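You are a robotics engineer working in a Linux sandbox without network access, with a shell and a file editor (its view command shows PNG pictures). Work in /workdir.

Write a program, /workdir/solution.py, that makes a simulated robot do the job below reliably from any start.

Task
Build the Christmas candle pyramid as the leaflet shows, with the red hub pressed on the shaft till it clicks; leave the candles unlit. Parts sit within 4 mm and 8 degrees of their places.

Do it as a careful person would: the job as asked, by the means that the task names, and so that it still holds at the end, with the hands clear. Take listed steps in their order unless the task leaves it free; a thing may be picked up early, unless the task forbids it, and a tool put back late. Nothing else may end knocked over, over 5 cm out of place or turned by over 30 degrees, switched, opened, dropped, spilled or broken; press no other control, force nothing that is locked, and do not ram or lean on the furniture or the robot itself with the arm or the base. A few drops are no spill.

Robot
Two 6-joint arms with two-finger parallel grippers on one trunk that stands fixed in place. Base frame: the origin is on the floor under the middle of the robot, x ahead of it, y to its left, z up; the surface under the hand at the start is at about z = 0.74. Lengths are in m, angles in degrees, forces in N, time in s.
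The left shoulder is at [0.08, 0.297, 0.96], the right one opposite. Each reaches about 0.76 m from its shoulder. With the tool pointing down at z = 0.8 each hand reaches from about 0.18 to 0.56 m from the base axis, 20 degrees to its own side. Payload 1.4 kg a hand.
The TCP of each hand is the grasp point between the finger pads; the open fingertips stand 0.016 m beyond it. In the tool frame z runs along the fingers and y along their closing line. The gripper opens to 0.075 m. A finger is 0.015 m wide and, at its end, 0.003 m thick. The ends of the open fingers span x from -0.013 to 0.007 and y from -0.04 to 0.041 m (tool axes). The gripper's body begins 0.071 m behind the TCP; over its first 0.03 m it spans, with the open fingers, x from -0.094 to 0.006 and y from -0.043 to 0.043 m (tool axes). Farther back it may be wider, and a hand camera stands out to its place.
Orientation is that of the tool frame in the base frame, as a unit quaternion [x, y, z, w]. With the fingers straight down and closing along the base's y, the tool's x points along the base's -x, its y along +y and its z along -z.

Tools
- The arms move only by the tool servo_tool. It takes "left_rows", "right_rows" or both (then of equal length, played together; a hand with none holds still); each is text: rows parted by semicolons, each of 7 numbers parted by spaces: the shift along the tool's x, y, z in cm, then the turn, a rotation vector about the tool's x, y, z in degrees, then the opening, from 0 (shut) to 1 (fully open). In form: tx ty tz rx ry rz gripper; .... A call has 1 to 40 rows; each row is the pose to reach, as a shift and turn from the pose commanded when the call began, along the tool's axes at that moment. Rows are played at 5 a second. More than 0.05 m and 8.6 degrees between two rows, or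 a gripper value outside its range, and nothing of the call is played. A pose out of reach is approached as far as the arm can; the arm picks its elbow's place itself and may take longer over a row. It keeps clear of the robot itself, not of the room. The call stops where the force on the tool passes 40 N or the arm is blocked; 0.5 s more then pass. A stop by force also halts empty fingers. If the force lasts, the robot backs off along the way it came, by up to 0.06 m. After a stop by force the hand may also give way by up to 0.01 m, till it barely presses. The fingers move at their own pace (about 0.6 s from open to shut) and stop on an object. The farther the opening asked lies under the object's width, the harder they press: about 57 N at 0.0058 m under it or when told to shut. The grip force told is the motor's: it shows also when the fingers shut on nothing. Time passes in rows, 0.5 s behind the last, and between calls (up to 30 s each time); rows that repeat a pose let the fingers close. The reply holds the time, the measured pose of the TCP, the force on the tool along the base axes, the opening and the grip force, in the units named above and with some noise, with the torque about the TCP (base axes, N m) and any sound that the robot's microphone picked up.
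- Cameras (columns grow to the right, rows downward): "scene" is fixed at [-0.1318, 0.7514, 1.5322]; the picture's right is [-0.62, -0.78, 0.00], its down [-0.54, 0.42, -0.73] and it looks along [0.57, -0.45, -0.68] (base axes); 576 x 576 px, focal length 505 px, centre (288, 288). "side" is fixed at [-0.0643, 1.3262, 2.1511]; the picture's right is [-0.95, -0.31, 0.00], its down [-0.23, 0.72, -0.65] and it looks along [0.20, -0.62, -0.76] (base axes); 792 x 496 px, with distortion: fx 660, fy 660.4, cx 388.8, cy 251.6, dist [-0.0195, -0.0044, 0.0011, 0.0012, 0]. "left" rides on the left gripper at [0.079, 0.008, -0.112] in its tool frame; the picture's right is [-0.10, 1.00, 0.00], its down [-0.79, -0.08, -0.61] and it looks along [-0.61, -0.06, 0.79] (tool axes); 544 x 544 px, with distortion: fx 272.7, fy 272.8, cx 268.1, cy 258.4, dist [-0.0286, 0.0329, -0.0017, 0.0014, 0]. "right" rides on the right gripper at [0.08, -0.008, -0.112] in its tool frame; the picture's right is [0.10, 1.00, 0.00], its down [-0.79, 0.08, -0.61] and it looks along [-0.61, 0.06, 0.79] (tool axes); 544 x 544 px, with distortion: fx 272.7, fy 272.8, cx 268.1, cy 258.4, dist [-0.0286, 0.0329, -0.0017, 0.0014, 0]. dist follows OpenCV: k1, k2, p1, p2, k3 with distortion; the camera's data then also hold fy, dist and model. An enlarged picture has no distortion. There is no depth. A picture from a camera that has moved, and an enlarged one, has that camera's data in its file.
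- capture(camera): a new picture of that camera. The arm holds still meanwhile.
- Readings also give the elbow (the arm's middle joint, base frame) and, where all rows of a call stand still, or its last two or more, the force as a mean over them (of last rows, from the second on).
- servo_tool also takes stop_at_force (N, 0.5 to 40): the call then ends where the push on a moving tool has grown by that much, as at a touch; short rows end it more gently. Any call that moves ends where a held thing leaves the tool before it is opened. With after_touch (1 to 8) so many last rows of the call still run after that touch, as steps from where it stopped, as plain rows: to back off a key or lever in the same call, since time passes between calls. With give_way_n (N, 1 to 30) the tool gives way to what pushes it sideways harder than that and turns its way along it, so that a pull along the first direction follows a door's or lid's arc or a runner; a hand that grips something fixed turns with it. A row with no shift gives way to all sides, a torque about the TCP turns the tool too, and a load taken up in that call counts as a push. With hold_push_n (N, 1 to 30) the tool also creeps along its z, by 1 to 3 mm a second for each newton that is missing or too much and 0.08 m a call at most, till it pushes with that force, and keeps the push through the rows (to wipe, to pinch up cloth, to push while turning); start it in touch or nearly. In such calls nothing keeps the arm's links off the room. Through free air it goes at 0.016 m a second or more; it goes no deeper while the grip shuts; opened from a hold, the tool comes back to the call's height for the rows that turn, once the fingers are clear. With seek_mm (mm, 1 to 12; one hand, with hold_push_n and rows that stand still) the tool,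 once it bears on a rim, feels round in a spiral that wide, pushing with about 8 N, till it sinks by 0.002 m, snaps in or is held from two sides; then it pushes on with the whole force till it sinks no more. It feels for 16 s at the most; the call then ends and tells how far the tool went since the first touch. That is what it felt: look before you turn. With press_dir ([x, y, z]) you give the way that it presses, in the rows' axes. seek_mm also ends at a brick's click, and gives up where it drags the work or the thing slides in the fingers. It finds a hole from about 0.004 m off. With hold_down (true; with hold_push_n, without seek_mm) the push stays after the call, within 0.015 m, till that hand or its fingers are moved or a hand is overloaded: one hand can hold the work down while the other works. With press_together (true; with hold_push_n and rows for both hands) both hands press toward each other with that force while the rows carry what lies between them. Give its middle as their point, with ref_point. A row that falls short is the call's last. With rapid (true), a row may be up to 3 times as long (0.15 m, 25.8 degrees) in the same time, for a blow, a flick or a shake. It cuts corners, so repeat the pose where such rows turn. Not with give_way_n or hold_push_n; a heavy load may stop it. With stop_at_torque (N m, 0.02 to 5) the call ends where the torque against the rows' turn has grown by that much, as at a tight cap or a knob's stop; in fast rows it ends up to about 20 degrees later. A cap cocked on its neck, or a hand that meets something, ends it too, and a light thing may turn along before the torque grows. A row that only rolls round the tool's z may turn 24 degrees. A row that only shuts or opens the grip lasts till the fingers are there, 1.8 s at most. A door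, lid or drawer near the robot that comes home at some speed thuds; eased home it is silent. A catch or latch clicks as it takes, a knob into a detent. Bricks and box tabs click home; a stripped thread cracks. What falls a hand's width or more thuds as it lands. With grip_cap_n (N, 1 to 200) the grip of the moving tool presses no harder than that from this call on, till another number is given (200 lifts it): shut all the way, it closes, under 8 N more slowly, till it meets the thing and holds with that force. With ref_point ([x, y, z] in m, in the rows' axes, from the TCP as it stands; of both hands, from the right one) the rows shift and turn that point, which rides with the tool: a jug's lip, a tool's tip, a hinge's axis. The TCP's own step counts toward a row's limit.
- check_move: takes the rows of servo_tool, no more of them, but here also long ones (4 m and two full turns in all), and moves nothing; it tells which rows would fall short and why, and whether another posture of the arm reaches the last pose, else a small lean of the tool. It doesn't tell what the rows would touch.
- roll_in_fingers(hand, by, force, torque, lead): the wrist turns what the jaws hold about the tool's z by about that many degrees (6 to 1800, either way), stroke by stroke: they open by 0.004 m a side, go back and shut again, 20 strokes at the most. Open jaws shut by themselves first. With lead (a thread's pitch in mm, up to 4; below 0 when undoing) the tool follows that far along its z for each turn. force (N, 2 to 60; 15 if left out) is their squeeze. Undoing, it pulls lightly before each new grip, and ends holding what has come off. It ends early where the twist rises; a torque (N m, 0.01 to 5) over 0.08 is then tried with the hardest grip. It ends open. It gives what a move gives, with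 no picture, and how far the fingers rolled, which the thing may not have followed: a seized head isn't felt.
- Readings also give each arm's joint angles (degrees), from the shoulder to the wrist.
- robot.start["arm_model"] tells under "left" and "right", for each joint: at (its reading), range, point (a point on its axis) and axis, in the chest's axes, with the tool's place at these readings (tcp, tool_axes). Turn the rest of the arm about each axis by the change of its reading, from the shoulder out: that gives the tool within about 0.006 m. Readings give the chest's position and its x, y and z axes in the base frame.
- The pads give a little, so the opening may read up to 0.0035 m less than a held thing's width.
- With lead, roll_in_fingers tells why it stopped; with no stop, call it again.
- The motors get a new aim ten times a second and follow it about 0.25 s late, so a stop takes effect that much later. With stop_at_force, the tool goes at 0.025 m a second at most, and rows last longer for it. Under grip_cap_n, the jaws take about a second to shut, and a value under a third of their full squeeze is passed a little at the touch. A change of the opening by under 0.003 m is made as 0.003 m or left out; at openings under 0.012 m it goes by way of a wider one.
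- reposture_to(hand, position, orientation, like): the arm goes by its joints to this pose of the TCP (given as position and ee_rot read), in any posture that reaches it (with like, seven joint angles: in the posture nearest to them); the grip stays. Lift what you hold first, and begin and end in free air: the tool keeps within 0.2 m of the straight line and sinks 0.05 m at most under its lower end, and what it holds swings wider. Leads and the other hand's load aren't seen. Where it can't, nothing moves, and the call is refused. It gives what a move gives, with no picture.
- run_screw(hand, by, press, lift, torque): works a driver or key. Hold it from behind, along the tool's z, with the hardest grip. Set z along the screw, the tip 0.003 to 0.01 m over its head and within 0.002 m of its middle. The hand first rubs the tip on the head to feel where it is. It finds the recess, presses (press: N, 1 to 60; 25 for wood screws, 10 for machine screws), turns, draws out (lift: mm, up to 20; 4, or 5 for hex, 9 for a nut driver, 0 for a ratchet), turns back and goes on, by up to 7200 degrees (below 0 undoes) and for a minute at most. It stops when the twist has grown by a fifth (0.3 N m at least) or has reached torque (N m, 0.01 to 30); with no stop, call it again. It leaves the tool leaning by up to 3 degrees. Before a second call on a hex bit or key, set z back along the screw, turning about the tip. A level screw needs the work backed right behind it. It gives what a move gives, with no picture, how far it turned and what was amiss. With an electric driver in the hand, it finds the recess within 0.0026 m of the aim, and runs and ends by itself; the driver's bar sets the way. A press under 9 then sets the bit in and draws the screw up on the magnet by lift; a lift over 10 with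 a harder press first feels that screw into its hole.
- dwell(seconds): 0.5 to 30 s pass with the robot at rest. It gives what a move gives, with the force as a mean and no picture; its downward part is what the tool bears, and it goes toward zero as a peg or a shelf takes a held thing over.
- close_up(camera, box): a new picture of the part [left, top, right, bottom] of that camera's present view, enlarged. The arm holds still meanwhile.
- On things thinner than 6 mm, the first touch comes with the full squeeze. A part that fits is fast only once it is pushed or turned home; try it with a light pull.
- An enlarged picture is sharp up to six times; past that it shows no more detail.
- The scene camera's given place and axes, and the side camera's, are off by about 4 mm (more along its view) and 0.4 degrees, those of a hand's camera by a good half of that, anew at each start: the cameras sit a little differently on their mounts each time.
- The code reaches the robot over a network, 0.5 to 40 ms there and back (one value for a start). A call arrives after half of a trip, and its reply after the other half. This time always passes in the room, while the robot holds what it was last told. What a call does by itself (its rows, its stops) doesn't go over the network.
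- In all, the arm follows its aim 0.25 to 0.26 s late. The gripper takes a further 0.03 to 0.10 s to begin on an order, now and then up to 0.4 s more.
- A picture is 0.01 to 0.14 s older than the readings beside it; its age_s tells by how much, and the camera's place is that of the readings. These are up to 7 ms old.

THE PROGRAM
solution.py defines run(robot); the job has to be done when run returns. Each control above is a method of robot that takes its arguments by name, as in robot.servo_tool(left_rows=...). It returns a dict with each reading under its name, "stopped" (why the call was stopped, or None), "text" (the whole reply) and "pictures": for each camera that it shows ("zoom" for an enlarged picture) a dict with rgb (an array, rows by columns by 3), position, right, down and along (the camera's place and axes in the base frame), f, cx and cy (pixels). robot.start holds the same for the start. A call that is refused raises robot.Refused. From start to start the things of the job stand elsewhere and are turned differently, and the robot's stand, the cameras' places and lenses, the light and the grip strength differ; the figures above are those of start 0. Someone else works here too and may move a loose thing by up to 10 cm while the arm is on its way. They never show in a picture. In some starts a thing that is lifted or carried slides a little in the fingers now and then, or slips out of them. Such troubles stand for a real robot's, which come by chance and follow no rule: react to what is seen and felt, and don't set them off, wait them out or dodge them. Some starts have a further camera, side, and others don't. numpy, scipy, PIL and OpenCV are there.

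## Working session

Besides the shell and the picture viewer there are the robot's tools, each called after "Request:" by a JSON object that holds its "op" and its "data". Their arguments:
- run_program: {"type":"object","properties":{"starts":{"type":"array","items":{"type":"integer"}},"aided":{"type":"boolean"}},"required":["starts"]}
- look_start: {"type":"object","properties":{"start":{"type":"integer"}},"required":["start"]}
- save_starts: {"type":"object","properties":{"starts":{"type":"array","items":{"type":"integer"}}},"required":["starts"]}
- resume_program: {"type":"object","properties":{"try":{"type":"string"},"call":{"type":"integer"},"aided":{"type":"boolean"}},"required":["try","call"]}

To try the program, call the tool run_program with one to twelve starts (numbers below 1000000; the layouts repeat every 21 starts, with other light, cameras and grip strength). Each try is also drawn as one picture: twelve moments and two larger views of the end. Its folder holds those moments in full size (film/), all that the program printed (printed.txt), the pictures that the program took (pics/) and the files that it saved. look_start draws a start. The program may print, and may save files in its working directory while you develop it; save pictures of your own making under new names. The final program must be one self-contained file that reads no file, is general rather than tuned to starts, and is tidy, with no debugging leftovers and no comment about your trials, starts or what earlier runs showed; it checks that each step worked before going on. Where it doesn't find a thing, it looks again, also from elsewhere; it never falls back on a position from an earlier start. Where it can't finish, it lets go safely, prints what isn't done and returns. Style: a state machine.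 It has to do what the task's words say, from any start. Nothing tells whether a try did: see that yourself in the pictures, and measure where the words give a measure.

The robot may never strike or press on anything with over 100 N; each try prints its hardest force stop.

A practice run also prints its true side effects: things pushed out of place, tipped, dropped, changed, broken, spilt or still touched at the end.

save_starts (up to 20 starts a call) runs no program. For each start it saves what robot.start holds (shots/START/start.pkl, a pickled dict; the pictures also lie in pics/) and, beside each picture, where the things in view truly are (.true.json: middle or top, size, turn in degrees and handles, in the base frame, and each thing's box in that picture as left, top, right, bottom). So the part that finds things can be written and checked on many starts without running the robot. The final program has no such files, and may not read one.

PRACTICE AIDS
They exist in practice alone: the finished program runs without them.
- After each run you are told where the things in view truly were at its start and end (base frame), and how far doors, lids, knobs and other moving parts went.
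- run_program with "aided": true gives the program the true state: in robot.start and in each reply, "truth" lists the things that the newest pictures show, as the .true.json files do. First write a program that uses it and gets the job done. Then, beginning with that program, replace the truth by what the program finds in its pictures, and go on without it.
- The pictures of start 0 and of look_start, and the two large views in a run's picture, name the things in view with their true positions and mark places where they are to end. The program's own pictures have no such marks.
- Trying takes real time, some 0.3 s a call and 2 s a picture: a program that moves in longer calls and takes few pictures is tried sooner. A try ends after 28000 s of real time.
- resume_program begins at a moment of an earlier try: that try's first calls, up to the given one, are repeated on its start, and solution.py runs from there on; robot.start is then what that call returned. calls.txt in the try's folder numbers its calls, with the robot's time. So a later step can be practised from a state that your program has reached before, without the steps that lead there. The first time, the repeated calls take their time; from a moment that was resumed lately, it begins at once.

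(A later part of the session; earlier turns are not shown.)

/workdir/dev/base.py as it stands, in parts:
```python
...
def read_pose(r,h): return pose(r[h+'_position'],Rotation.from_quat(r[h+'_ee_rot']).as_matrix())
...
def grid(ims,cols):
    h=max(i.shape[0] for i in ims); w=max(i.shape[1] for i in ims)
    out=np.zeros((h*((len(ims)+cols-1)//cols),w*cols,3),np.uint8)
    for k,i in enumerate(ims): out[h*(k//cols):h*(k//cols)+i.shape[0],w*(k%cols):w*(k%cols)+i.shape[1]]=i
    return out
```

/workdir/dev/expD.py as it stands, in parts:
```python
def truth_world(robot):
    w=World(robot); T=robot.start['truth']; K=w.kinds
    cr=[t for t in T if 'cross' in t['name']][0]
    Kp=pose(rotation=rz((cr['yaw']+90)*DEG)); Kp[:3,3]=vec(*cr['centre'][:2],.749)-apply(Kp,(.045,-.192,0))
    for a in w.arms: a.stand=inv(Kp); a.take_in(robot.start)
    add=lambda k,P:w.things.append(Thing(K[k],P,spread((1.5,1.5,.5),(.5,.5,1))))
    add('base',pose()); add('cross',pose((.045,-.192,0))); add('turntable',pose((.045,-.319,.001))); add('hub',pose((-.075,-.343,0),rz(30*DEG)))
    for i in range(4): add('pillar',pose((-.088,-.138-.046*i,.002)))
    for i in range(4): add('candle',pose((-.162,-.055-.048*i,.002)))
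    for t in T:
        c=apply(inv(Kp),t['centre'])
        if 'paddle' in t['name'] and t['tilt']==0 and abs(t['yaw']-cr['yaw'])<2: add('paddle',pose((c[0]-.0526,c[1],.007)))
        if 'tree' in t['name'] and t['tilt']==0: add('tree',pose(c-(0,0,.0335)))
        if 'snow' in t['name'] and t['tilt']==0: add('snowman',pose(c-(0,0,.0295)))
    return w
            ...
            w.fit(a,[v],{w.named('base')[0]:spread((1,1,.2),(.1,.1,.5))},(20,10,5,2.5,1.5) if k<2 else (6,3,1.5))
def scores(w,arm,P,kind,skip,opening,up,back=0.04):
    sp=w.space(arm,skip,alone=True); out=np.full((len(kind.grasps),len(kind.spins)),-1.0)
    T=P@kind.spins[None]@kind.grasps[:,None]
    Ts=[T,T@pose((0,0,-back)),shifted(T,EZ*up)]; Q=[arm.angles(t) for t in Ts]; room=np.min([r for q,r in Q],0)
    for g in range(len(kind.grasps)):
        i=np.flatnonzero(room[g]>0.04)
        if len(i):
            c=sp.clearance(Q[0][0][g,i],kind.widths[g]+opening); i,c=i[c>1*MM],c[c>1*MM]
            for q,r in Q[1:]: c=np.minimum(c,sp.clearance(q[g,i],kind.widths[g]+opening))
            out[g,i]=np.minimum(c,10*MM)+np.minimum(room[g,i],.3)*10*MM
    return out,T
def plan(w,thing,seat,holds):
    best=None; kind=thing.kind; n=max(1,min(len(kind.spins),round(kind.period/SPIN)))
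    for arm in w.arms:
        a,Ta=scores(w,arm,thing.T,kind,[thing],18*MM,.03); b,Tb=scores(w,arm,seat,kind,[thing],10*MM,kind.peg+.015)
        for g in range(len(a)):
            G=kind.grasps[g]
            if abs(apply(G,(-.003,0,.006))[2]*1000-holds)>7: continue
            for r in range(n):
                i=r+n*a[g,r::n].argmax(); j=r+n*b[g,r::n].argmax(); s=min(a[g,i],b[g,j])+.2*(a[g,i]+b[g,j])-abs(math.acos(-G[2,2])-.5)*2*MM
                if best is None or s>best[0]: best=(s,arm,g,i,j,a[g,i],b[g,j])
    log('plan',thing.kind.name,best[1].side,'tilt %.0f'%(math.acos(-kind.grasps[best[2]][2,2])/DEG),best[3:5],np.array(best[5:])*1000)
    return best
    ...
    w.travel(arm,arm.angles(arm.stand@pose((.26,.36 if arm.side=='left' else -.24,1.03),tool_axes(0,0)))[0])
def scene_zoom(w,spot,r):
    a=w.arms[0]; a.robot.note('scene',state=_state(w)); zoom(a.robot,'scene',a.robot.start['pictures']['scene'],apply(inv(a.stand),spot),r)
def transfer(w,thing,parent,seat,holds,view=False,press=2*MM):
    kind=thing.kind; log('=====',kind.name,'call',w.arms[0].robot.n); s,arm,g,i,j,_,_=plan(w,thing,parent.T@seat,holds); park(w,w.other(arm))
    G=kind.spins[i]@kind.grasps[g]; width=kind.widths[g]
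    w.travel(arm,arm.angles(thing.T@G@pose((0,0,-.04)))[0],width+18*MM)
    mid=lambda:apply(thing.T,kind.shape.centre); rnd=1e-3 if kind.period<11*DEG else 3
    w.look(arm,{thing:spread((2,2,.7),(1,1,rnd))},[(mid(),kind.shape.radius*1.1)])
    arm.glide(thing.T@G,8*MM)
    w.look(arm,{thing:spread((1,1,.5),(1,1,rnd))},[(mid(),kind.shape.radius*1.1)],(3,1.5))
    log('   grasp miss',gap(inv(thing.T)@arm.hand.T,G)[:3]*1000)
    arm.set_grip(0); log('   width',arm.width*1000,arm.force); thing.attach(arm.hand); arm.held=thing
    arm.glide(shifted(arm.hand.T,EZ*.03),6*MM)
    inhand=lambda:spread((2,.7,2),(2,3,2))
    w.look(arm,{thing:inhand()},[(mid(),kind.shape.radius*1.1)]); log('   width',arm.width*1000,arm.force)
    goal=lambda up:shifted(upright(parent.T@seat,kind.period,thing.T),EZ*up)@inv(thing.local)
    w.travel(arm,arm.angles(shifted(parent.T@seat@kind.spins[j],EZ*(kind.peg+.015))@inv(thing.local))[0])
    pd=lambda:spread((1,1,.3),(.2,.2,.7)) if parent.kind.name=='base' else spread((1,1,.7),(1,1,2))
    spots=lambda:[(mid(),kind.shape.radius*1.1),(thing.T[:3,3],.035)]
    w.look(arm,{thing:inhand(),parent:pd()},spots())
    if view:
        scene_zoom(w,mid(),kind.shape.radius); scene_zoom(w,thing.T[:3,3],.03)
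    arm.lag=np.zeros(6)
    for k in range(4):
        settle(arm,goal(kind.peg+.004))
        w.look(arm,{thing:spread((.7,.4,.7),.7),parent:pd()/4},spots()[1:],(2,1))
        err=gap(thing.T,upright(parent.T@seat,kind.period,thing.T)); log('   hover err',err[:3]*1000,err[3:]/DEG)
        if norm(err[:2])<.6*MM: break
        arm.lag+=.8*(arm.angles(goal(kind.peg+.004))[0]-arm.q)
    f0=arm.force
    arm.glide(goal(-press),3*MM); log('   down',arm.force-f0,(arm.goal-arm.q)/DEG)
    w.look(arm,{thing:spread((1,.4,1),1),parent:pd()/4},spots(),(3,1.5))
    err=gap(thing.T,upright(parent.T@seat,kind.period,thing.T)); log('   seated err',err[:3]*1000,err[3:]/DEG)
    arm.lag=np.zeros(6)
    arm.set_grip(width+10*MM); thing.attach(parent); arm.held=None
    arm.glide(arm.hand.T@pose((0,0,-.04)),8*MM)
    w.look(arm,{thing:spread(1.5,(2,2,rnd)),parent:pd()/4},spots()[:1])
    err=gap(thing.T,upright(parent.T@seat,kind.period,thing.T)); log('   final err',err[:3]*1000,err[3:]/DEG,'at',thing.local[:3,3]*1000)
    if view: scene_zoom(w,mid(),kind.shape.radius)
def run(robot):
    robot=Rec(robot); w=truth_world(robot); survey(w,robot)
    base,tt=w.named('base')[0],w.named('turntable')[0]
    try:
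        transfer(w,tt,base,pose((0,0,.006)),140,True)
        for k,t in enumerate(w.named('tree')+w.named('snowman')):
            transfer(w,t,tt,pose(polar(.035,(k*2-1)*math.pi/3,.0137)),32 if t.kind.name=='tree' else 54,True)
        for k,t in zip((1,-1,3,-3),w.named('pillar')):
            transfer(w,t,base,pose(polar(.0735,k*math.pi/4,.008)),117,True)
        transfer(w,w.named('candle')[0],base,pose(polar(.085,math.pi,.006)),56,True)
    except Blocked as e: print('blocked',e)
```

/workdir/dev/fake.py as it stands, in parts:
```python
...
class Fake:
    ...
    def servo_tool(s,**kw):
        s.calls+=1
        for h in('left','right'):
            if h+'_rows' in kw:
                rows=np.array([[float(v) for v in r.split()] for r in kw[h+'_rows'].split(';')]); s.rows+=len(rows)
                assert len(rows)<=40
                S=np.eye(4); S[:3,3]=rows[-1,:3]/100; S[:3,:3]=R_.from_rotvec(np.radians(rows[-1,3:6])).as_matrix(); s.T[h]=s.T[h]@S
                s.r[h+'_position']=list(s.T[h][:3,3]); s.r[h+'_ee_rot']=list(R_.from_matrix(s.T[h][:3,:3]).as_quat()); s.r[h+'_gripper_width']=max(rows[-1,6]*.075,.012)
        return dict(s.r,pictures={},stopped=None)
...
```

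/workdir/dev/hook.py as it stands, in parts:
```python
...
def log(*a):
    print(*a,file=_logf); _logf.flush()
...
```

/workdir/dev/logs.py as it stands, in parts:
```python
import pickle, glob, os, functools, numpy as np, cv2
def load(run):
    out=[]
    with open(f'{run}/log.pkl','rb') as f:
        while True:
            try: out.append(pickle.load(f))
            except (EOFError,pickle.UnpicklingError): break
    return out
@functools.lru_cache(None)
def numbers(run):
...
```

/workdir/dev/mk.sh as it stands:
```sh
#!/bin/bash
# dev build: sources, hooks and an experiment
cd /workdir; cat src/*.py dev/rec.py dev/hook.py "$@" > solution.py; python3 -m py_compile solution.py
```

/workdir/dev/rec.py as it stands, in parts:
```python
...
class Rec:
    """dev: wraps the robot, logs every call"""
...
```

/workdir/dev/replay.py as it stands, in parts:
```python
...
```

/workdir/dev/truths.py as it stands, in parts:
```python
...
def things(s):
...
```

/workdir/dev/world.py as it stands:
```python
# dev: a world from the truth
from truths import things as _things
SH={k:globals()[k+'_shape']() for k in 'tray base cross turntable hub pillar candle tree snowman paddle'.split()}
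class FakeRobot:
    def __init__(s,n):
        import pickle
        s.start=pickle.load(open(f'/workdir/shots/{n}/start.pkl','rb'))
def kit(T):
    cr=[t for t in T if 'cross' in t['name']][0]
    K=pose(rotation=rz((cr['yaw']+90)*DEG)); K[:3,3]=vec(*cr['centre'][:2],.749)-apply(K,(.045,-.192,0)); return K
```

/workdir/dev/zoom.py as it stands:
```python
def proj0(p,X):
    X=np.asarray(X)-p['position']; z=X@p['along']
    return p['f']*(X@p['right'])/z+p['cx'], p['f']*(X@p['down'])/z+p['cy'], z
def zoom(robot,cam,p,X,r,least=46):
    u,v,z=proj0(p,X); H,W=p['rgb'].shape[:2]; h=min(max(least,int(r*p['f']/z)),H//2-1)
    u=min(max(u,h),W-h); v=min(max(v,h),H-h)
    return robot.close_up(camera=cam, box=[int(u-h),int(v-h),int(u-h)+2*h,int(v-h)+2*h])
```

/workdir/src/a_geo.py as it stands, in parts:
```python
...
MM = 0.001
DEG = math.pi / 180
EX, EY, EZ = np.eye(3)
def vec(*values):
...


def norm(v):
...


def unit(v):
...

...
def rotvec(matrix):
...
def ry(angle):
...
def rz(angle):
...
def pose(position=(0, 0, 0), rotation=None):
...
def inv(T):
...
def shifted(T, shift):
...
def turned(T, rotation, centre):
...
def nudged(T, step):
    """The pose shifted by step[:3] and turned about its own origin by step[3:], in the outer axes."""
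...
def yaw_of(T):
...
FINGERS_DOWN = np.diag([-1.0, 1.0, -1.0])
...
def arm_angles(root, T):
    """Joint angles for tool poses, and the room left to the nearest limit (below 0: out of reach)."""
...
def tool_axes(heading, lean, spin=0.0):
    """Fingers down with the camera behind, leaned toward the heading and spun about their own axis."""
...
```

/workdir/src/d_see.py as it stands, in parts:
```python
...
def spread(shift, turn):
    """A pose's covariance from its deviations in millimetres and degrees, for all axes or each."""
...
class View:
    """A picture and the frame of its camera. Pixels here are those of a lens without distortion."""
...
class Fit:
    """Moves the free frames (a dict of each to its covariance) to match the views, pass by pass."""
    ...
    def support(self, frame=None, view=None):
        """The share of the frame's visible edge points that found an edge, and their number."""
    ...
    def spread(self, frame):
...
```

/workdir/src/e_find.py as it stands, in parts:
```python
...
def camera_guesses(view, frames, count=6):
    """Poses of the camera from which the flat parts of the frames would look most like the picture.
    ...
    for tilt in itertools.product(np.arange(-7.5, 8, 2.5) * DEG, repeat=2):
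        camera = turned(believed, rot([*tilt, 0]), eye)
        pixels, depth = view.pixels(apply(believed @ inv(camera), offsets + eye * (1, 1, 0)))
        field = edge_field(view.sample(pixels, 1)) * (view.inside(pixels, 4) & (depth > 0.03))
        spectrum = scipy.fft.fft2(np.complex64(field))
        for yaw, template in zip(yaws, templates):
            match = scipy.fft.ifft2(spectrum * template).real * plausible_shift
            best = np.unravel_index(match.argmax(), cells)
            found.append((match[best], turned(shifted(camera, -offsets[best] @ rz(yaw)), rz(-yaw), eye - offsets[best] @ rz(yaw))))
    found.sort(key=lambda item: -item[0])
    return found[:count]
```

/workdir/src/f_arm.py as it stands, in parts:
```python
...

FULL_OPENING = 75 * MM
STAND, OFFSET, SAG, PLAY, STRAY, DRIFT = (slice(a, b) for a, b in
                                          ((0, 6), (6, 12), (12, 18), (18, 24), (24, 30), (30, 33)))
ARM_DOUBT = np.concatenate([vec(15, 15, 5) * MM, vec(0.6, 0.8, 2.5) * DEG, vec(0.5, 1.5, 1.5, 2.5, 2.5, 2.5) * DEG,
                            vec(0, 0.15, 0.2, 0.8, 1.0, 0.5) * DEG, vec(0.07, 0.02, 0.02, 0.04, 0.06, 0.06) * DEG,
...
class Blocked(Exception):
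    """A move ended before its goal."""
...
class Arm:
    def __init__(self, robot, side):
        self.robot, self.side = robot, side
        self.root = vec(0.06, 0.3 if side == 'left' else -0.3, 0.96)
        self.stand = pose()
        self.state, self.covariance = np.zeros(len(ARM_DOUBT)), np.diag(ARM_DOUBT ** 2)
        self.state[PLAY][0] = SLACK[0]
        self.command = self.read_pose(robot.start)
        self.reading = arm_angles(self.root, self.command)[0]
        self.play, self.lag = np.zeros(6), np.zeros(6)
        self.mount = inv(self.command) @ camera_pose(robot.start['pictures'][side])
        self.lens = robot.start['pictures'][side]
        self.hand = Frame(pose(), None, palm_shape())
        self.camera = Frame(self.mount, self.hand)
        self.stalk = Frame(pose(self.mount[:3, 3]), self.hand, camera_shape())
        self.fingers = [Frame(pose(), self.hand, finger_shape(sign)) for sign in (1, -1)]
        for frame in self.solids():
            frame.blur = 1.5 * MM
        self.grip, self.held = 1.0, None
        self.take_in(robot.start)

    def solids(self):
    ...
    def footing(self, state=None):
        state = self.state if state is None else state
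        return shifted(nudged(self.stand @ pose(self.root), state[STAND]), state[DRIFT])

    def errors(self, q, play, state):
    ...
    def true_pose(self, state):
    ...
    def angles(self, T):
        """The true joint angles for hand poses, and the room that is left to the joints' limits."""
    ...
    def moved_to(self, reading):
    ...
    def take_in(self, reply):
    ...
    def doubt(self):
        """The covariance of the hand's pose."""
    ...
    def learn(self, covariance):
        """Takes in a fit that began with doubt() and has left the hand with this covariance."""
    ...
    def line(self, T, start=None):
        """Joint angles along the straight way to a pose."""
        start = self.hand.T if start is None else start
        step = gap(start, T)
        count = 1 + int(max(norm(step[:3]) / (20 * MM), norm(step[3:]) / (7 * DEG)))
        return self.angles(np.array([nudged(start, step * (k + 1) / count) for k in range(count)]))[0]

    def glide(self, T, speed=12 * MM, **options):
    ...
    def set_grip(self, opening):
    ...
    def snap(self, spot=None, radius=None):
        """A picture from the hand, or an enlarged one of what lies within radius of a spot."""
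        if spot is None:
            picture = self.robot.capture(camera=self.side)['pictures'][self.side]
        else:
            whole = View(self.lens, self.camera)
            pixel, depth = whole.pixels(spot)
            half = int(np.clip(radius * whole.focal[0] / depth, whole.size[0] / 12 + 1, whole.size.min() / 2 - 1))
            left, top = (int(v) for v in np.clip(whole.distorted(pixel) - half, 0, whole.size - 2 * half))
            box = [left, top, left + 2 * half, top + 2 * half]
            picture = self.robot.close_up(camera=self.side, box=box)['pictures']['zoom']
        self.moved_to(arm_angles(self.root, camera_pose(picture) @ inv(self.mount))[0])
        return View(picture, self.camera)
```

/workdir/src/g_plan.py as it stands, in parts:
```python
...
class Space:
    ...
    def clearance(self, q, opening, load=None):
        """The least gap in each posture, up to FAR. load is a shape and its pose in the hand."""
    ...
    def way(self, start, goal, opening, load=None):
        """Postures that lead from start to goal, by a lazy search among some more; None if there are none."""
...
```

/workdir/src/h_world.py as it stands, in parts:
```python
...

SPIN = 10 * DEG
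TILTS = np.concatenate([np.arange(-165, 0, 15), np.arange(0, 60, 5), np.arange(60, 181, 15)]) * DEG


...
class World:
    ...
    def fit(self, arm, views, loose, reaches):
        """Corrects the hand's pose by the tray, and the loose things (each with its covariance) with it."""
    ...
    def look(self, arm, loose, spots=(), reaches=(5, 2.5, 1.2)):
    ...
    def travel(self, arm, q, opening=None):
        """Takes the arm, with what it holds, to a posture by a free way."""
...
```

View /workdir/tmp/a.png

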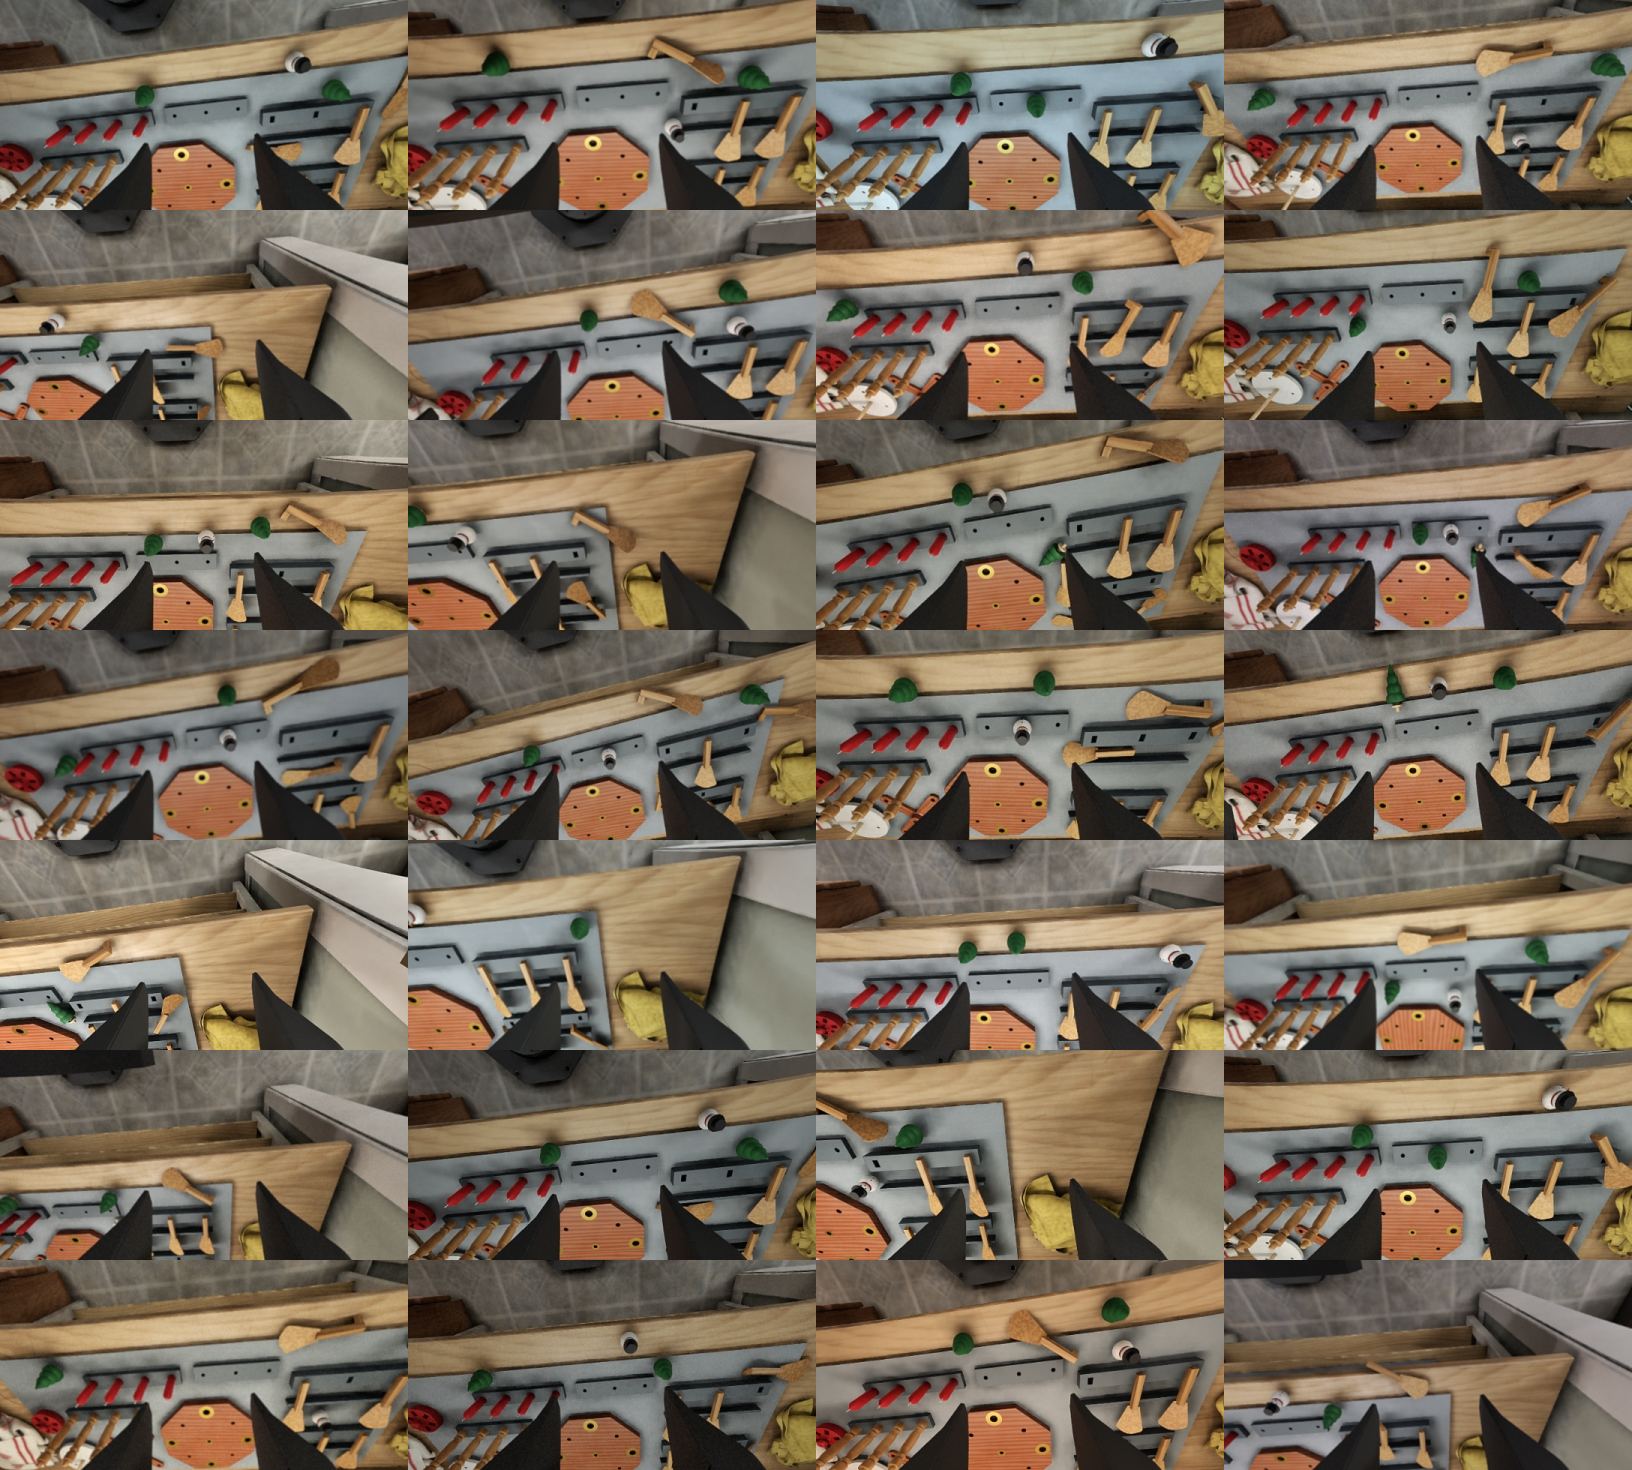

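```bash
cd /workdir; cat > tmp/a.py <<'E'
exec(open('/workdir/dev/base.py').read()); exec(open('/workdir/dev/world.py').read())
for s in range(0,40):
    r=FakeRobot(s); K=kit(_things(s)); o='%2d kit %s %4.1f'%(s,K[:2,3],yaw_of(K)/DEG)
    for h in('left','right'):
        T=read_pose(r.start,h); o+=' | %s %s'%(T[:3,3],np.round(rotvec(T[:3,:3]@FINGERS_DOWN)/DEG).astype(int))
    if s<28: print(o,r.start['chest position'])
E
python3 tmp/a.py
```

```text
 0 kit [0.52 0.21]  0.0 | [0.3  0.26 0.99] [0 0 0] | [ 0.27 -0.01  0.97] [0 0 0] [0.0001, 0.0, 0.9598]
 1 kit [0.47 0.01]  0.0 | [0.27 0.04 0.97] [0 0 0] | [ 0.34 -0.25  0.97] [0 0 0] [-0.0, -0.0001, 0.9599]
 2 kit [0.53 0.07]  1.0 | [0.32 0.09 0.97] [-1  0  0] | [ 0.3  -0.14  0.97] [0 0 0] [0.0001, -0.0001, 0.9599]
 3 kit [0.57 0.22]  0.0 | [0.33 0.26 1.01] [0 0 0] | [ 0.27 -0.05  0.97] [0 0 0] [-0.0, -0.0002, 0.9601]
 4 kit [0.58 0.07]  0.0 | [0.27 0.45 1.01] [0 0 0] | [ 0.31 -0.12  0.97] [0 0 0] [-0.0, 0.0, 0.9599]
 5 kit [0.53 0.05] -1.0 | [0.27 0.07 0.97] [0 0 0] | [ 0.31 -0.13  0.97] [0 0 0] [-0.0001, -0.0001, 0.9601]
 6 kit [0.57 0.16]  0.0 | [0.35 0.22 0.99] [0 0 0] | [ 0.27 -0.06  0.97] [0 0 0] [-0.0, 0.0002, 0.96]
 7 kit [0.52 0.16] -2.0 | [0.32 0.23 1.02] [0 0 0] | [ 0.27 -0.04  0.97] [0 0 0] [0.0001, -0.0001, 0.96]
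 8 kit [0.58 0.02]  0.0 | [0.31 0.12 0.97] [-1  0  0] | [ 0.24 -0.48  1.03] [-1  0  0] [0.0001, -0.0, 0.96]
 9 kit [0.52 0.06]  0.0 | [0.28 0.44 0.97] [1 0 0] | [ 0.33 -0.21  0.99] [0 0 0] [-0.0001, 0.0, 0.96]
10 kit [0.52 0.06]  0.0 | [0.31 0.11 0.97] [-1  0  0] | [ 0.3  -0.15  1.02] [0 0 0] [-0.0001, 0.0001, 0.9601]
11 kit [0.52 0.16] -2.0 | [0.28 0.18 1.02] [0 0 0] | [ 0.27 -0.06  0.97] [0 0 0] [0.0001, 0.0002, 0.9602]
12 kit [0.52 0.16]  0.0 | [0.29 0.17 1.  ] [0 0 0] | [ 0.26 -0.07  0.97] [0 0 0] [0.0002, 0.0, 0.9601]
13 kit [0.57 0.11]  2.0 | [0.29 0.16 1.01] [0 0 0] | [ 0.26 -0.1   1.02] [0 0 0] [-0.0001, -0.0001, 0.9599]
14 kit [0.57 0.16]  0.0 | [0.36 0.22 0.97] [0 0 0] | [ 0.27 -0.04  0.97] [0 0 0] [-0.0, -0.0001, 0.96]
15 kit [0.52 0.11]  0.0 | [0.3  0.15 1.  ] [0 0 0] | [ 0.32 -0.08  0.97] [1 0 0] [-0.0, -0.0001, 0.96]
16 kit [0.57 0.01]  0.0 | [0.28 0.43 0.97] [0 0 0] | [ 0.24 -0.49  0.99] [0 0 0] [0.0001, -0.0001, 0.9598]
17 kit [0.47 0.06]  0.0 | [0.26 0.45 0.99] [0 0 0] | [ 0.3  -0.15  0.99] [0 0 0] [-0.0, 0.0001, 0.9599]
18 kit [0.57 0.06]  0.0 | [0.3  0.14 0.97] [0 0 0] | [ 0.25 -0.47  1.02] [-1  0  0] [0.0, -0.0001, 0.9599]
19 kit [0.57 0.06] -1.0 | [0.3  0.15 0.97] [0 0 0] | [ 0.26 -0.47  0.97] [-1  0  0] [-0.0, 0.0001, 0.9601]
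20 kit [0.57 0.16] -1.0 | [0.23 0.49 1.01] [0 0 0] | [ 0.27 -0.05  0.97] [0 0 0] [0.0001, 0.0001, 0.9601]
21 kit [0.52 0.21]  0.0 | [0.3  0.26 0.97] [0 0 0] | [ 0.27 -0.05  0.97] [0 0 0] [0.0001, -0.0001, 0.9599]
22 kit [0.47 0.01]  0.0 | [0.29 0.41 0.97] [0 0 0] | [ 0.34 -0.2   0.97] [0 0 0] [0.0002, -0.0, 0.96]
23 kit [0.53 0.07]  1.0 | [0.32 0.1  0.97] [-1  0  0] | [ 0.25 -0.47  0.97] [-1  0  0] [0.0001, -0.0001, 0.96]
24 kit [0.57 0.22]  0.0 | [0.32 0.23 0.97] [0 0 0] | [ 0.27 -0.07  1.01] [0 0 0] [0.0003, -0.0, 0.9601]
25 kit [0.58 0.07]  0.0 | [0.31 0.12 0.99] [0 0 0] | [ 0.34 -0.2   0.97] [0 0 0] [0.0001, -0.0001, 0.9602]
26 kit [0.53 0.05] -1.0 | [0.31 0.11 0.97] [-1  0  0] | [ 0.35 -0.19  0.97] [0 0 0] [-0.0002, -0.0001, 0.96]
27 kit [0.57 0.16]  0.0 | [0.24 0.48 0.97] [1 0 0] | [ 0.27 -0.05  1.  ] [0 0 0] [0.0001, -0.0001, 0.9601]
```

```bash
cd /workdir; python3 - <<'E'
p='src/e_find.py'; s=open(p).read()
s=s.replace("""            found.append((match[best], turned(shifted(camera, -offsets[best] @ rz(yaw)), rz(-yaw), eye - offsets[best] @ rz(yaw))))
    found.sort(key=lambda item: -item[0])
    return found[:count]
""","""            found.append((match[best], shifted(turned(camera, rz(-yaw), eye), -offsets[best] @ rz(yaw))))
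    return [camera for _, camera in sorted(found, key=lambda item: -item[0])[:count]]
""")
open(p,'w').write(s)
p='src/f_arm.py'; s=open(p).read()
s=s.replace("vec(15, 15, 5) * MM","vec(20, 20, 6) * MM")
s=s.replace("        self.stand = pose()\n","        self.anchor = pose(self.root - KIT_GUESS)\n")
s=s.replace("FULL_OPENING = 75 * MM\n","FULL_OPENING = 75 * MM\nKIT_GUESS = vec(0.53, 0.11, 0.749)\n")
s=s.replace("nudged(self.stand @ pose(self.root), state[STAND]), state[DRIFT])\n","""nudged(self.anchor, state[STAND]), state[DRIFT])

    @property
    def stand(self):
        \"\"\"The robot's base frame.\"\"\"
        return self.footing() @ pose(-self.root)
""")
s=s.replace("""        self.grip, self.held = 1.0, None
""","""        self.grip, self.held, self.gain = 1.0, None, np.ones(3)
""").replace("return View(picture, self.camera)","return View(picture, self.camera, self.gain)")
open(p,'w').write(s)
p='src/h_world.py'; s=open(p).read()
s+='''
    def locate(self, arm):
        """Finds the tray in one picture without a close guess. Returns whether it did."""
        view, best = arm.snap(), (0.62, None)
        Fit([view], arm.fingers, arm.solids(), {arm.camera: spread(2.5, 0.2)}, (6, 3, 1.5))
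        arm.stalk.local = pose(arm.camera.local[:3, 3])
        for camera in camera_guesses(view, [self.tray]):
            arm.hand.local = camera @ inv(arm.camera.local)
            share, count = Fit([view], [self.tray], self.solids(), {arm.hand: spread(15, 2)}, (12, 8, 5, 2.5)).support()
            if count > 150 and share > best[0]:
                best = share, arm.hand.local
        found = best[1]
        if found is not None:
            arm.anchor = shifted(arm.anchor, (found - arm.true_pose(arm.state))[:3, 3] * (1, 1, 0))
            arm.doubt()
            arm.hand.local = found
            arm.learn(spread(3, 0.5))
            self.fit(arm, [view], {}, (5, 2.5, 1.5))
        arm.moved_to(arm.reading)
        return found is not None

    def vantage(self, arm, spot, distance, toward=-EZ, spin=0.0):
        """A free posture from which the hand's camera sees a spot above the fingers, looking about that way."""
        bearing = math.atan2(*(spot - arm.footing()[:3, 3])[1::-1])
        headings, leans, spins, stretch = (grid.ravel() for grid in np.meshgrid(
            bearing + np.arange(-60, 61, 20) * DEG, np.arange(-20, 61, 10) * DEG, np.arange(-90, 91, 30) * DEG, (1, 1.25, 1.6)))
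        axes = tool_axes(headings, leans, spins)
        sight = axes @ SIGHT
        q, room = arm.angles(pose(spot - sight * distance * stretch[:, None] - axes @ arm.camera.local[:3, 3], axes))
        cost = norm(sight - unit(toward)) + stretch + 0.2 * np.abs(spins - spin) + 0.1 * np.abs(q[:, 4]) + 0.02 / np.maximum(room, 1e-3)
        space, load = self.space(arm), arm.held and (arm.held.shape, arm.held.local)
        for chosen in np.array_split(np.argsort(cost)[:min(240, (room > 0.05).sum())], 20):
            free = chosen[space.clearance(q[chosen], arm.width, load) > 15 * MM]
            if len(free):
                return q[free[0]]
        raise Blocked('no place to look from')
'''
s=s.replace("SPIN = 10 * DEG\n","SPIN = 10 * DEG\nSIGHT = ry(-16 * DEG) @ EZ\n")
open(p,'w').write(s)
E
cat > dev/survey.py <<'E'
def park(w,arm):
    w.travel(arm,arm.angles(arm.stand@pose((.26,.36 if arm.side=='left' else -.22,1.03),tool_axes(0,0)))[0])
SURVEY=dict(left=[((-.05,.03,0),(0,0,-1),0),((-.19,.12,0),(0,.2,-1),-.6),((-.16,.31,0),(0,-.1,-1),.6),((.02,.28,0),(.2,0,-1),0),((-.08,.2,0),(.5,0,-1),0),((-.19,-.05,0),(0,-.2,-1),0)],
            right=[((-.19,-.3,0),(0,0,-1),0),((-.17,-.1,0),(0,0,-1),.6),((0,-.12,0),(.3,0,-1),0),((0,-.3,0),(.2,0,-1),-.6)])
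def survey(w,robot,each=None):
    L,R=w.arms
    R.glide(R.stand@pose((.27,-.22,1.03),tool_axes(0,0)),30*MM)
    for a,y in ((L,.2),(R,-.05)):
        if a is R:
            park(w,L); R.anchor=L.stand@pose(R.root); R.moved_to(R.reading)
        for dy in (0,-.07,.07):
            a.glide(a.stand@pose((.35,y+dy,1.05),tool_axes(0,0)),30*MM)
            if w.locate(a): break
            log('not located')
        else: raise Blocked('no tray')
        for spot,toward,spin in SURVEY[a.side]:
            w.travel(a,w.vantage(a,vec(*spot),.35,vec(*toward),spin))
            f=w.look(a,{},[(vec(*spot),.17)],(14,7,3.5,1.5))
E
cat > dev/expE.py <<'E'
def run(robot):
    robot=Rec(robot); w=World(robot)
    survey(w,robot)
E
dev/mk.sh dev/survey.py dev/expE.py; export OMP_NUM_THREADS=1 OPENBLAS_NUM_THREADS=1; python3 dev/replay.py runs/012_start6; cat tmp/rep/dev.txt
```

```text
replay ends at call 3: capture
```

```bash
cd /workdir; python3 - <<'E'
p='src/f_arm.py'; s=open(p).read()
s=s.replace("""        return self.angles(np.array([nudged(start, step * (k + 1) / count) for k in range(count)]))[0]
""","""        q, room = self.angles(np.array([nudged(start, step * (k + 1) / count) for k in range(count)]))
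        if room.min() < -0.03:
            raise Blocked('out of reach')
        return q
""")
open(p,'w').write(s)
E
dev/mk.sh dev/survey.py dev/expE.py
```

```text
(no output)
```

Request:
{"op": "run_program", "data": {"starts": [19]}}

```text
start 19: the program crashed; ended at 4 s after 1 calls; force stops 0; side effects: none; picture: runs/013_start19/film.png
truly, at the start (base frame, m): eight-sided pyramid base middle [0.601, 0.089, 0.758], turned -3.0 degrees; white turntable middle [0.609, -0.259, 0.84], turned -91.0 degrees; wooden snowman middle [0.465, 0.171, 0.778], turned -7.0 degrees; wooden fir tree middle [0.377, 0.302, 0.782], turned 102.0 degrees; wooden fir tree middle [0.439, 0.053, 0.782], turned 125.0 degrees; turned pillar middle [0.48, -0.076, 0.819], turned -91.0 degrees; turned pillar middle [0.479, -0.122, 0.819], turned -91.0 degrees; turned pillar middle [0.478, -0.168, 0.819], turned -91.0 degrees; turned pillar middle [0.477, -0.214, 0.819], turned -91.0 degrees; top cross middle [0.612, -0.132, 0.761], turned -91.0 degrees; fan paddle middle [0.441, 0.396, 0.772], turned -125.0 degrees; fan paddle middle [0.486, 0.307, 0.771], turned -91.0 degrees; fan paddle middle [0.485, 0.232, 0.771], turned -91.0 degrees; fan paddle middle [0.657, 0.4, 0.755], turned -91.0 degrees; fan paddle middle [0.623, 0.267, 0.771], turned -150.0 degrees; fan paddle middle [0.353, 0.135, 0.751], turned -174.0 degrees
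truly, at the end (base frame, m): eight-sided pyramid base middle [0.601, 0.089, 0.758], turned -3.0 degrees; white turntable middle [0.609, -0.259, 0.84], turned -91.0 degrees; wooden snowman middle [0.465, 0.171, 0.778], turned -7.0 degrees; wooden fir tree middle [0.377, 0.302, 0.782], turned 102.0 degrees; wooden fir tree middle [0.439, 0.053, 0.782], turned 125.0 degrees; turned pillar middle [0.48, -0.076, 0.819], turned -91.0 degrees; turned pillar middle [0.479, -0.122, 0.819], turned -91.0 degrees; turned pillar middle [0.478, -0.168, 0.819], turned -91.0 degrees; turned pillar middle [0.477, -0.214, 0.819], turned -91.0 degrees; top cross middle [0.612, -0.132, 0.761], turned -91.0 degrees; fan paddle middle [0.441, 0.396, 0.772], turned -125.0 degrees; fan paddle middle [0.486, 0.307, 0.771], turned -91.0 degrees; fan paddle middle [0.485, 0.232, 0.771], turned -91.0 degrees; fan paddle middle [0.657, 0.4, 0.755], turned -91.0 degrees; fan paddle middle [0.623, 0.267, 0.771], turned -150.0 degrees; fan paddle middle [0.353, 0.135, 0.751], turned -174.0 degrees
Traceback (most recent call last):
  File "solution.py", line 1308, in run
    survey(w,robot)
    ~~~~~~^^^^^^^^^
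  File "solution.py", line 1299, in survey
    a.glide(a.stand@pose((.35,y+dy,1.05),tool_axes(0,0)),30*MM)
    ~~~~~~~^^^^^^^^^^^^^^^^^^^^^^^^^^^^^^^^^^^^^^^^^^^^^^^^^^^^
  File "solution.py", line 962, in glide
    return self.follow(self.line(T), speed, **options)
                       ~~~~~~~~~^^^
  File "solution.py", line 958, in line
    raise Blocked('out of reach')
<run_path>.Blocked: out of reach
```

```bash
cd /workdir; cat runs/013*/dev.txt
```

```text
(no output)
```

```bash
cd /workdir; sed -i 's/pose((.35,y+dy,1.05),tool_axes(0,0))/pose((.36,y+dy,1.03),tool_axes(0,.12))/; s/pose((.27,-.22,1.03),tool_axes(0,0))/pose((.27,-.22,1.02),tool_axes(0,0))/' dev/survey.py; dev/mk.sh dev/survey.py dev/expE.py; cat > tmp/a.py <<'E'
exec(open('/workdir/dev/base.py').read())
for p,l in (((.36,.2,1.03),.12),((.36,.13,1.03),.12),((.26,.36,1.03),0)): print(arm_angles(vec(.06,.3,.96),pose(p,tool_axes(0,l))))
for p,l in (((.36,-.05,1.03),.12),((.36,.02,1.03),.12),((.26,-.22,1.03),0)): print(arm_angles(vec(.06,-.3,.96),pose(p,tool_axes(0,l))))
E
python3 tmp/a.py
```

```text
(array([-0.3 ,  0.25, -0.24, -0.12,  0.04,  0.3 ]), np.float64(0.08799232896116532))
(array([-0.48,  0.37, -0.4 , -0.08,  0.06,  0.48]), np.float64(0.04044075899857407))
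(array([ 0.24, -0.06,  0.12, -0.05, -0.  , -0.24]), np.float64(0.01855823886143209))
(array([ 0.66,  0.6 , -0.75,  0.05, -0.07, -0.65]), np.float64(-0.08970775911856993))
(array([ 0.78,  0.94, -1.33,  0.31, -0.08, -0.78]), np.float64(-0.3412836871352298))
(array([ 0.32, -0.04,  0.1 , -0.05, -0.  , -0.32]), np.float64(0.019715612546391585))
```

Request:
{"op": "run_program", "data": {"starts": [19], "aided": true}}

```text
start 19: the program crashed; ended at 21 s after 22 calls; force stops 0; side effects: none; picture: runs/014_start19/film.png
truly, at the start (base frame, m): eight-sided pyramid base middle [0.601, 0.089, 0.758], turned -3.0 degrees; white turntable middle [0.609, -0.259, 0.84], turned -91.0 degrees; wooden snowman middle [0.465, 0.171, 0.778], turned -7.0 degrees; wooden fir tree middle [0.377, 0.302, 0.782], turned 102.0 degrees; wooden fir tree middle [0.439, 0.053, 0.782], turned 125.0 degrees; turned pillar middle [0.48, -0.076, 0.819], turned -91.0 degrees; turned pillar middle [0.479, -0.122, 0.819], turned -91.0 degrees; turned pillar middle [0.478, -0.168, 0.819], turned -91.0 degrees; turned pillar middle [0.477, -0.214, 0.819], turned -91.0 degrees; top cross middle [0.612, -0.132, 0.761], turned -91.0 degrees; fan paddle middle [0.441, 0.396, 0.772], turned -125.0 degrees; fan paddle middle [0.486, 0.307, 0.771], turned -91.0 degrees; fan paddle middle [0.485, 0.232, 0.771], turned -91.0 degrees; fan paddle middle [0.657, 0.4, 0.755], turned -91.0 degrees; fan paddle middle [0.623, 0.267, 0.771], turned -150.0 degrees; fan paddle middle [0.353, 0.135, 0.751], turned -174.0 degrees
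truly, at the end (base frame, m): eight-sided pyramid base middle [0.601, 0.089, 0.758], turned -3.0 degrees; white turntable middle [0.609, -0.259, 0.84], turned -91.0 degrees; wooden snowman middle [0.465, 0.171, 0.778], turned -7.0 degrees; wooden fir tree middle [0.377, 0.302, 0.782], turned 102.0 degrees; wooden fir tree middle [0.439, 0.053, 0.782], turned 125.0 degrees; turned pillar middle [0.48, -0.076, 0.819], turned -91.0 degrees; turned pillar middle [0.479, -0.122, 0.819], turned -91.0 degrees; turned pillar middle [0.478, -0.168, 0.819], turned -91.0 degrees; turned pillar middle [0.477, -0.214, 0.819], turned -91.0 degrees; top cross middle [0.612, -0.132, 0.761], turned -91.0 degrees; fan paddle middle [0.441, 0.396, 0.772], turned -125.0 degrees; fan paddle middle [0.486, 0.307, 0.771], turned -91.0 degrees; fan paddle middle [0.485, 0.232, 0.771], turned -91.0 degrees; fan paddle middle [0.657, 0.4, 0.755], turned -91.0 degrees; fan paddle middle [0.623, 0.267, 0.771], turned -150.0 degrees; fan paddle middle [0.353, 0.135, 0.751], turned -174.0 degrees
Traceback (most recent call last):
  File "solution.py", line 1308, in run
    survey(w,robot)
    ~~~~~~^^^^^^^^^
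  File "solution.py", line 1299, in survey
    a.glide(a.stand@pose((.36,y+dy,1.03),tool_axes(0,.12)),30*MM)
    ~~~~~~~^^^^^^^^^^^^^^^^^^^^^^^^^^^^^^^^^^^^^^^^^^^^^^^^^^^^^^
  File "solution.py", line 962, in glide
    return self.follow(self.line(T), speed, **options)
                       ~~~~~~~~~^^^
  File "solution.py", line 958, in line
    raise Blocked('out of reach')
<run_path>.Blocked: out of reach
```

```bash
cd /workdir; cat runs/014*/dev.txt
```

```text
look 1 l tray 0.73/425 hand  -0.1   0.0  -0.1  -0.0  -0.0  -0.0
look 2 l tray 0.72/868 hand   0.6   3.2  -4.4   0.4   0.1   0.0
look 3 l tray 0.76/752 hand   0.0   0.0  -0.3   0.0   0.0  -0.1
look 4 l tray 0.73/838 hand   1.7  -0.7   0.8   0.1   0.1   0.2
look 5 l tray 0.70/893 hand  -0.1  -2.5   0.4  -0.2   0.1  -0.2
look 6 l tray 0.71/842 hand   0.9  -0.0  -0.6   0.1  -0.1  -0.0
look 7 l tray 0.74/743 hand   0.9  -0.2   1.1   0.2  -0.1  -0.3
```

```bash
cd /workdir; python3 - <<'E'
p='dev/survey.py'; s=open(p).read()
s=s.replace("for a,y in ((L,.2),(R,-.05)):","for a,y in ((L,.08),(R,-.15)):")
s=s.replace("a.glide(a.stand@pose((.36,y+dy,1.03),tool_axes(0,.12)),30*MM)","w.travel(a,w.vantage(a,vec(-.13,y+dy,0),.42,vec(.3,0,-1)))")
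s=s.replace("pose((.26,.36 if arm.side=='left' else -.22,1.03),tool_axes(0,0))","pose((.28,.36 if arm.side=='left' else -.22,1.02),tool_axes(0,.1))")
open(p,'w').write(s)
E
dev/mk.sh dev/survey.py dev/expE.py; cat > dev/dry.py <<'E'
import sys,os,time,runpy; sys.path.insert(0,'/workdir/dev')
import numpy as np
from fake import Fake
from truths import things
os.makedirs('/workdir/tmp/dry',exist_ok=True); os.chdir('/workdir/tmp/dry')
for s in map(int,sys.argv[1:]):
    r=Fake(s); t=time.time(); g={}; exec(compile(open('/workdir/solution.py').read(),'solution.py','exec'),g)
    cr=[t for t in things(s) if 'cross' in t['name']][0]; pose=g['pose']
    K=pose(rotation=g['rz'](np.radians(cr['yaw']+90))); K[:3,3]=np.array([*cr['centre'][:2],.749])-g['apply'](K,(.045,-.192,0))
    def locate(w,arm):
        arm.anchor=g['inv'](K)@pose(arm.root); arm.moved_to(arm.reading); return True
    g['World'].locate=locate
    g['run'](r); print(s,'time %.1f'%(time.time()-t),'calls',r.calls,'rows',r.rows,'pics',r.pics)
E
export OMP_NUM_THREADS=1 OPENBLAS_NUM_THREADS=1; python3 dev/dry.py $(seq 0 20) 2>&1 | tail -25
```

```text
0 time 1.6 calls 14 rows 120 pics 20
1 time 1.3 calls 14 rows 149 pics 20
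2 time 1.3 calls 14 rows 115 pics 20
3 time 1.4 calls 14 rows 119 pics 20
4 time 1.3 calls 14 rows 121 pics 20
5 time 1.4 calls 14 rows 110 pics 20
6 time 1.3 calls 14 rows 118 pics 20
7 time 1.4 calls 14 rows 108 pics 20
8 time 1.2 calls 14 rows 128 pics 20
9 time 1.3 calls 14 rows 120 pics 20
10 time 1.2 calls 14 rows 114 pics 20
11 time 1.4 calls 14 rows 107 pics 20
12 time 1.3 calls 14 rows 108 pics 20
13 time 1.3 calls 14 rows 97 pics 20
14 time 1.2 calls 14 rows 121 pics 20
15 time 1.2 calls 14 rows 105 pics 20
16 time 1.1 calls 14 rows 139 pics 20
17 time 1.2 calls 14 rows 137 pics 20
18 time 1.1 calls 14 rows 120 pics 20
19 time 1.3 calls 14 rows 119 pics 20
20 time 1.2 calls 14 rows 135 pics 20
```

```bash
cd /workdir; python3 - <<'E'
import re
p='dev/expD.py'; s=open(p).read()
a=s.index('def survey'); b=s.index('def scores'); s=s[:a]+s[b:]
a=s.index('def park'); b=s.index('def scene_zoom'); s=s[:a]+s[b:]
s=s.replace("    for a in w.arms: a.stand=inv(Kp); a.take_in(robot.start)\n","")
s=s.replace("    w=World(robot); T=","    w=World(robot); survey(w,robot); T=").replace("w=truth_world(robot); survey(w,robot)","w=truth_world(robot)")
s=s.replace("arm.set_grip(0); log('   width',arm.width*1000,arm.force);","arm.set_grip(0); log('   width',arm.width*1000,arm.force); check(arm.width>width*.5,'empty');")
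s=s.replace("def scores","def check(ok,why):\n    if not ok: raise Blocked(why)\ndef scores")
s=s.replace("        if norm(err[:2])<.6*MM: break\n","        if norm(err[:2])<.6*MM: break\n        check(norm(err[:2])<8*MM,'far off')\n")
s=s.replace("    arm.set_grip(width+10*MM);","    check(norm(err[:3])<4*MM,'not seated')\n    arm.set_grip(width+10*MM);")
s=s.replace("    log('plan'","    check(min(best[5:])>0,'no plan')\n    log('plan'")
open(p,'w').write(s)
E
dev/mk.sh dev/zoom.py dev/survey.py dev/expD.py; export OMP_NUM_THREADS=1 OPENBLAS_NUM_THREADS=1; sed -i 's/max(rows\[-1,6\]\*.075,.012)/max(rows[-1,6]*.075,.016)/' dev/fake.py; python3 dev/dry.py 6
```

```text
blocked not seated
6 time 2.2 calls 25 rows 207 pics 42
```

Request:
{"op": "run_program", "data": {"starts": [6], "aided": true}}

```text
start 6: the program ran to its end; ended at 64 s after 69 calls; force stops 0; side effects: pyramid turntable is still touched; picture: runs/015_start6/film.png
truly, at the start (base frame, m): eight-sided pyramid base middle [0.57, 0.16, 0.758], turned -90.0 degrees; white turntable middle [0.615, -0.159, 0.84], turned -90.0 degrees; wooden snowman middle [0.338, 0.232, 0.769], turned -125.0 degrees; wooden fir tree middle [0.369, 0.319, 0.782], turned -43.0 degrees; wooden fir tree middle [0.386, -0.074, 0.782], turned 1.0 degrees; turned pillar middle [0.482, 0.022, 0.819], turned -90.0 degrees; turned pillar middle [0.482, -0.024, 0.819], turned -90.0 degrees; turned pillar middle [0.482, -0.07, 0.819], turned -90.0 degrees; turned pillar middle [0.482, -0.116, 0.819], turned -90.0 degrees; top cross middle [0.615, -0.032, 0.761], turned -90.0 degrees; fan paddle middle [0.482, 0.48, 0.771], turned -90.0 degrees; fan paddle middle [0.322, 0.446, 0.745],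 turned -35.0 degrees; fan paddle middle [0.482, 0.33, 0.771], turned -90.0 degrees; fan paddle middle [0.635, 0.496, 0.762], turned 65.0 degrees; fan paddle middle [0.618, 0.405, 0.771], turned -90.0 degrees; fan paddle middle [0.461, 0.397, 0.77], turned -93.0 degrees
truly, at the end (base frame, m): eight-sided pyramid base middle [0.57, 0.16, 0.758], turned -90.0 degrees; white turntable middle [0.572, 0.16, 0.845], turned -92.0 degrees; wooden snowman middle [0.338, 0.232, 0.769], turned -125.0 degrees; wooden fir tree middle [0.369, 0.319, 0.782], turned -43.0 degrees; wooden fir tree middle [0.386, -0.074, 0.782], turned 1.0 degrees; turned pillar middle [0.482, 0.022, 0.819], turned -90.0 degrees; turned pillar middle [0.482, -0.024, 0.819], turned -90.0 degrees; turned pillar middle [0.482, -0.07, 0.819], turned -90.0 degrees; turned pillar middle [0.482, -0.116, 0.819], turned -90.0 degrees; top cross middle [0.615, -0.032, 0.761], turned -90.0 degrees; fan paddle middle [0.482, 0.48, 0.771], turned -90.0 degrees; fan paddle middle [0.322, 0.446, 0.745], turned -35.0 degrees; fan paddle middle [0.482, 0.33, 0.771], turned -90.0 degrees; fan paddle middle [0.635, 0.496, 0.762], turned 65.0 degrees; fan paddle middle [0.618, 0.405, 0.771], turned -90.0 degrees; fan paddle middle [0.461, 0.397, 0.77], turned -93.0 degrees
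blocked not seated
```

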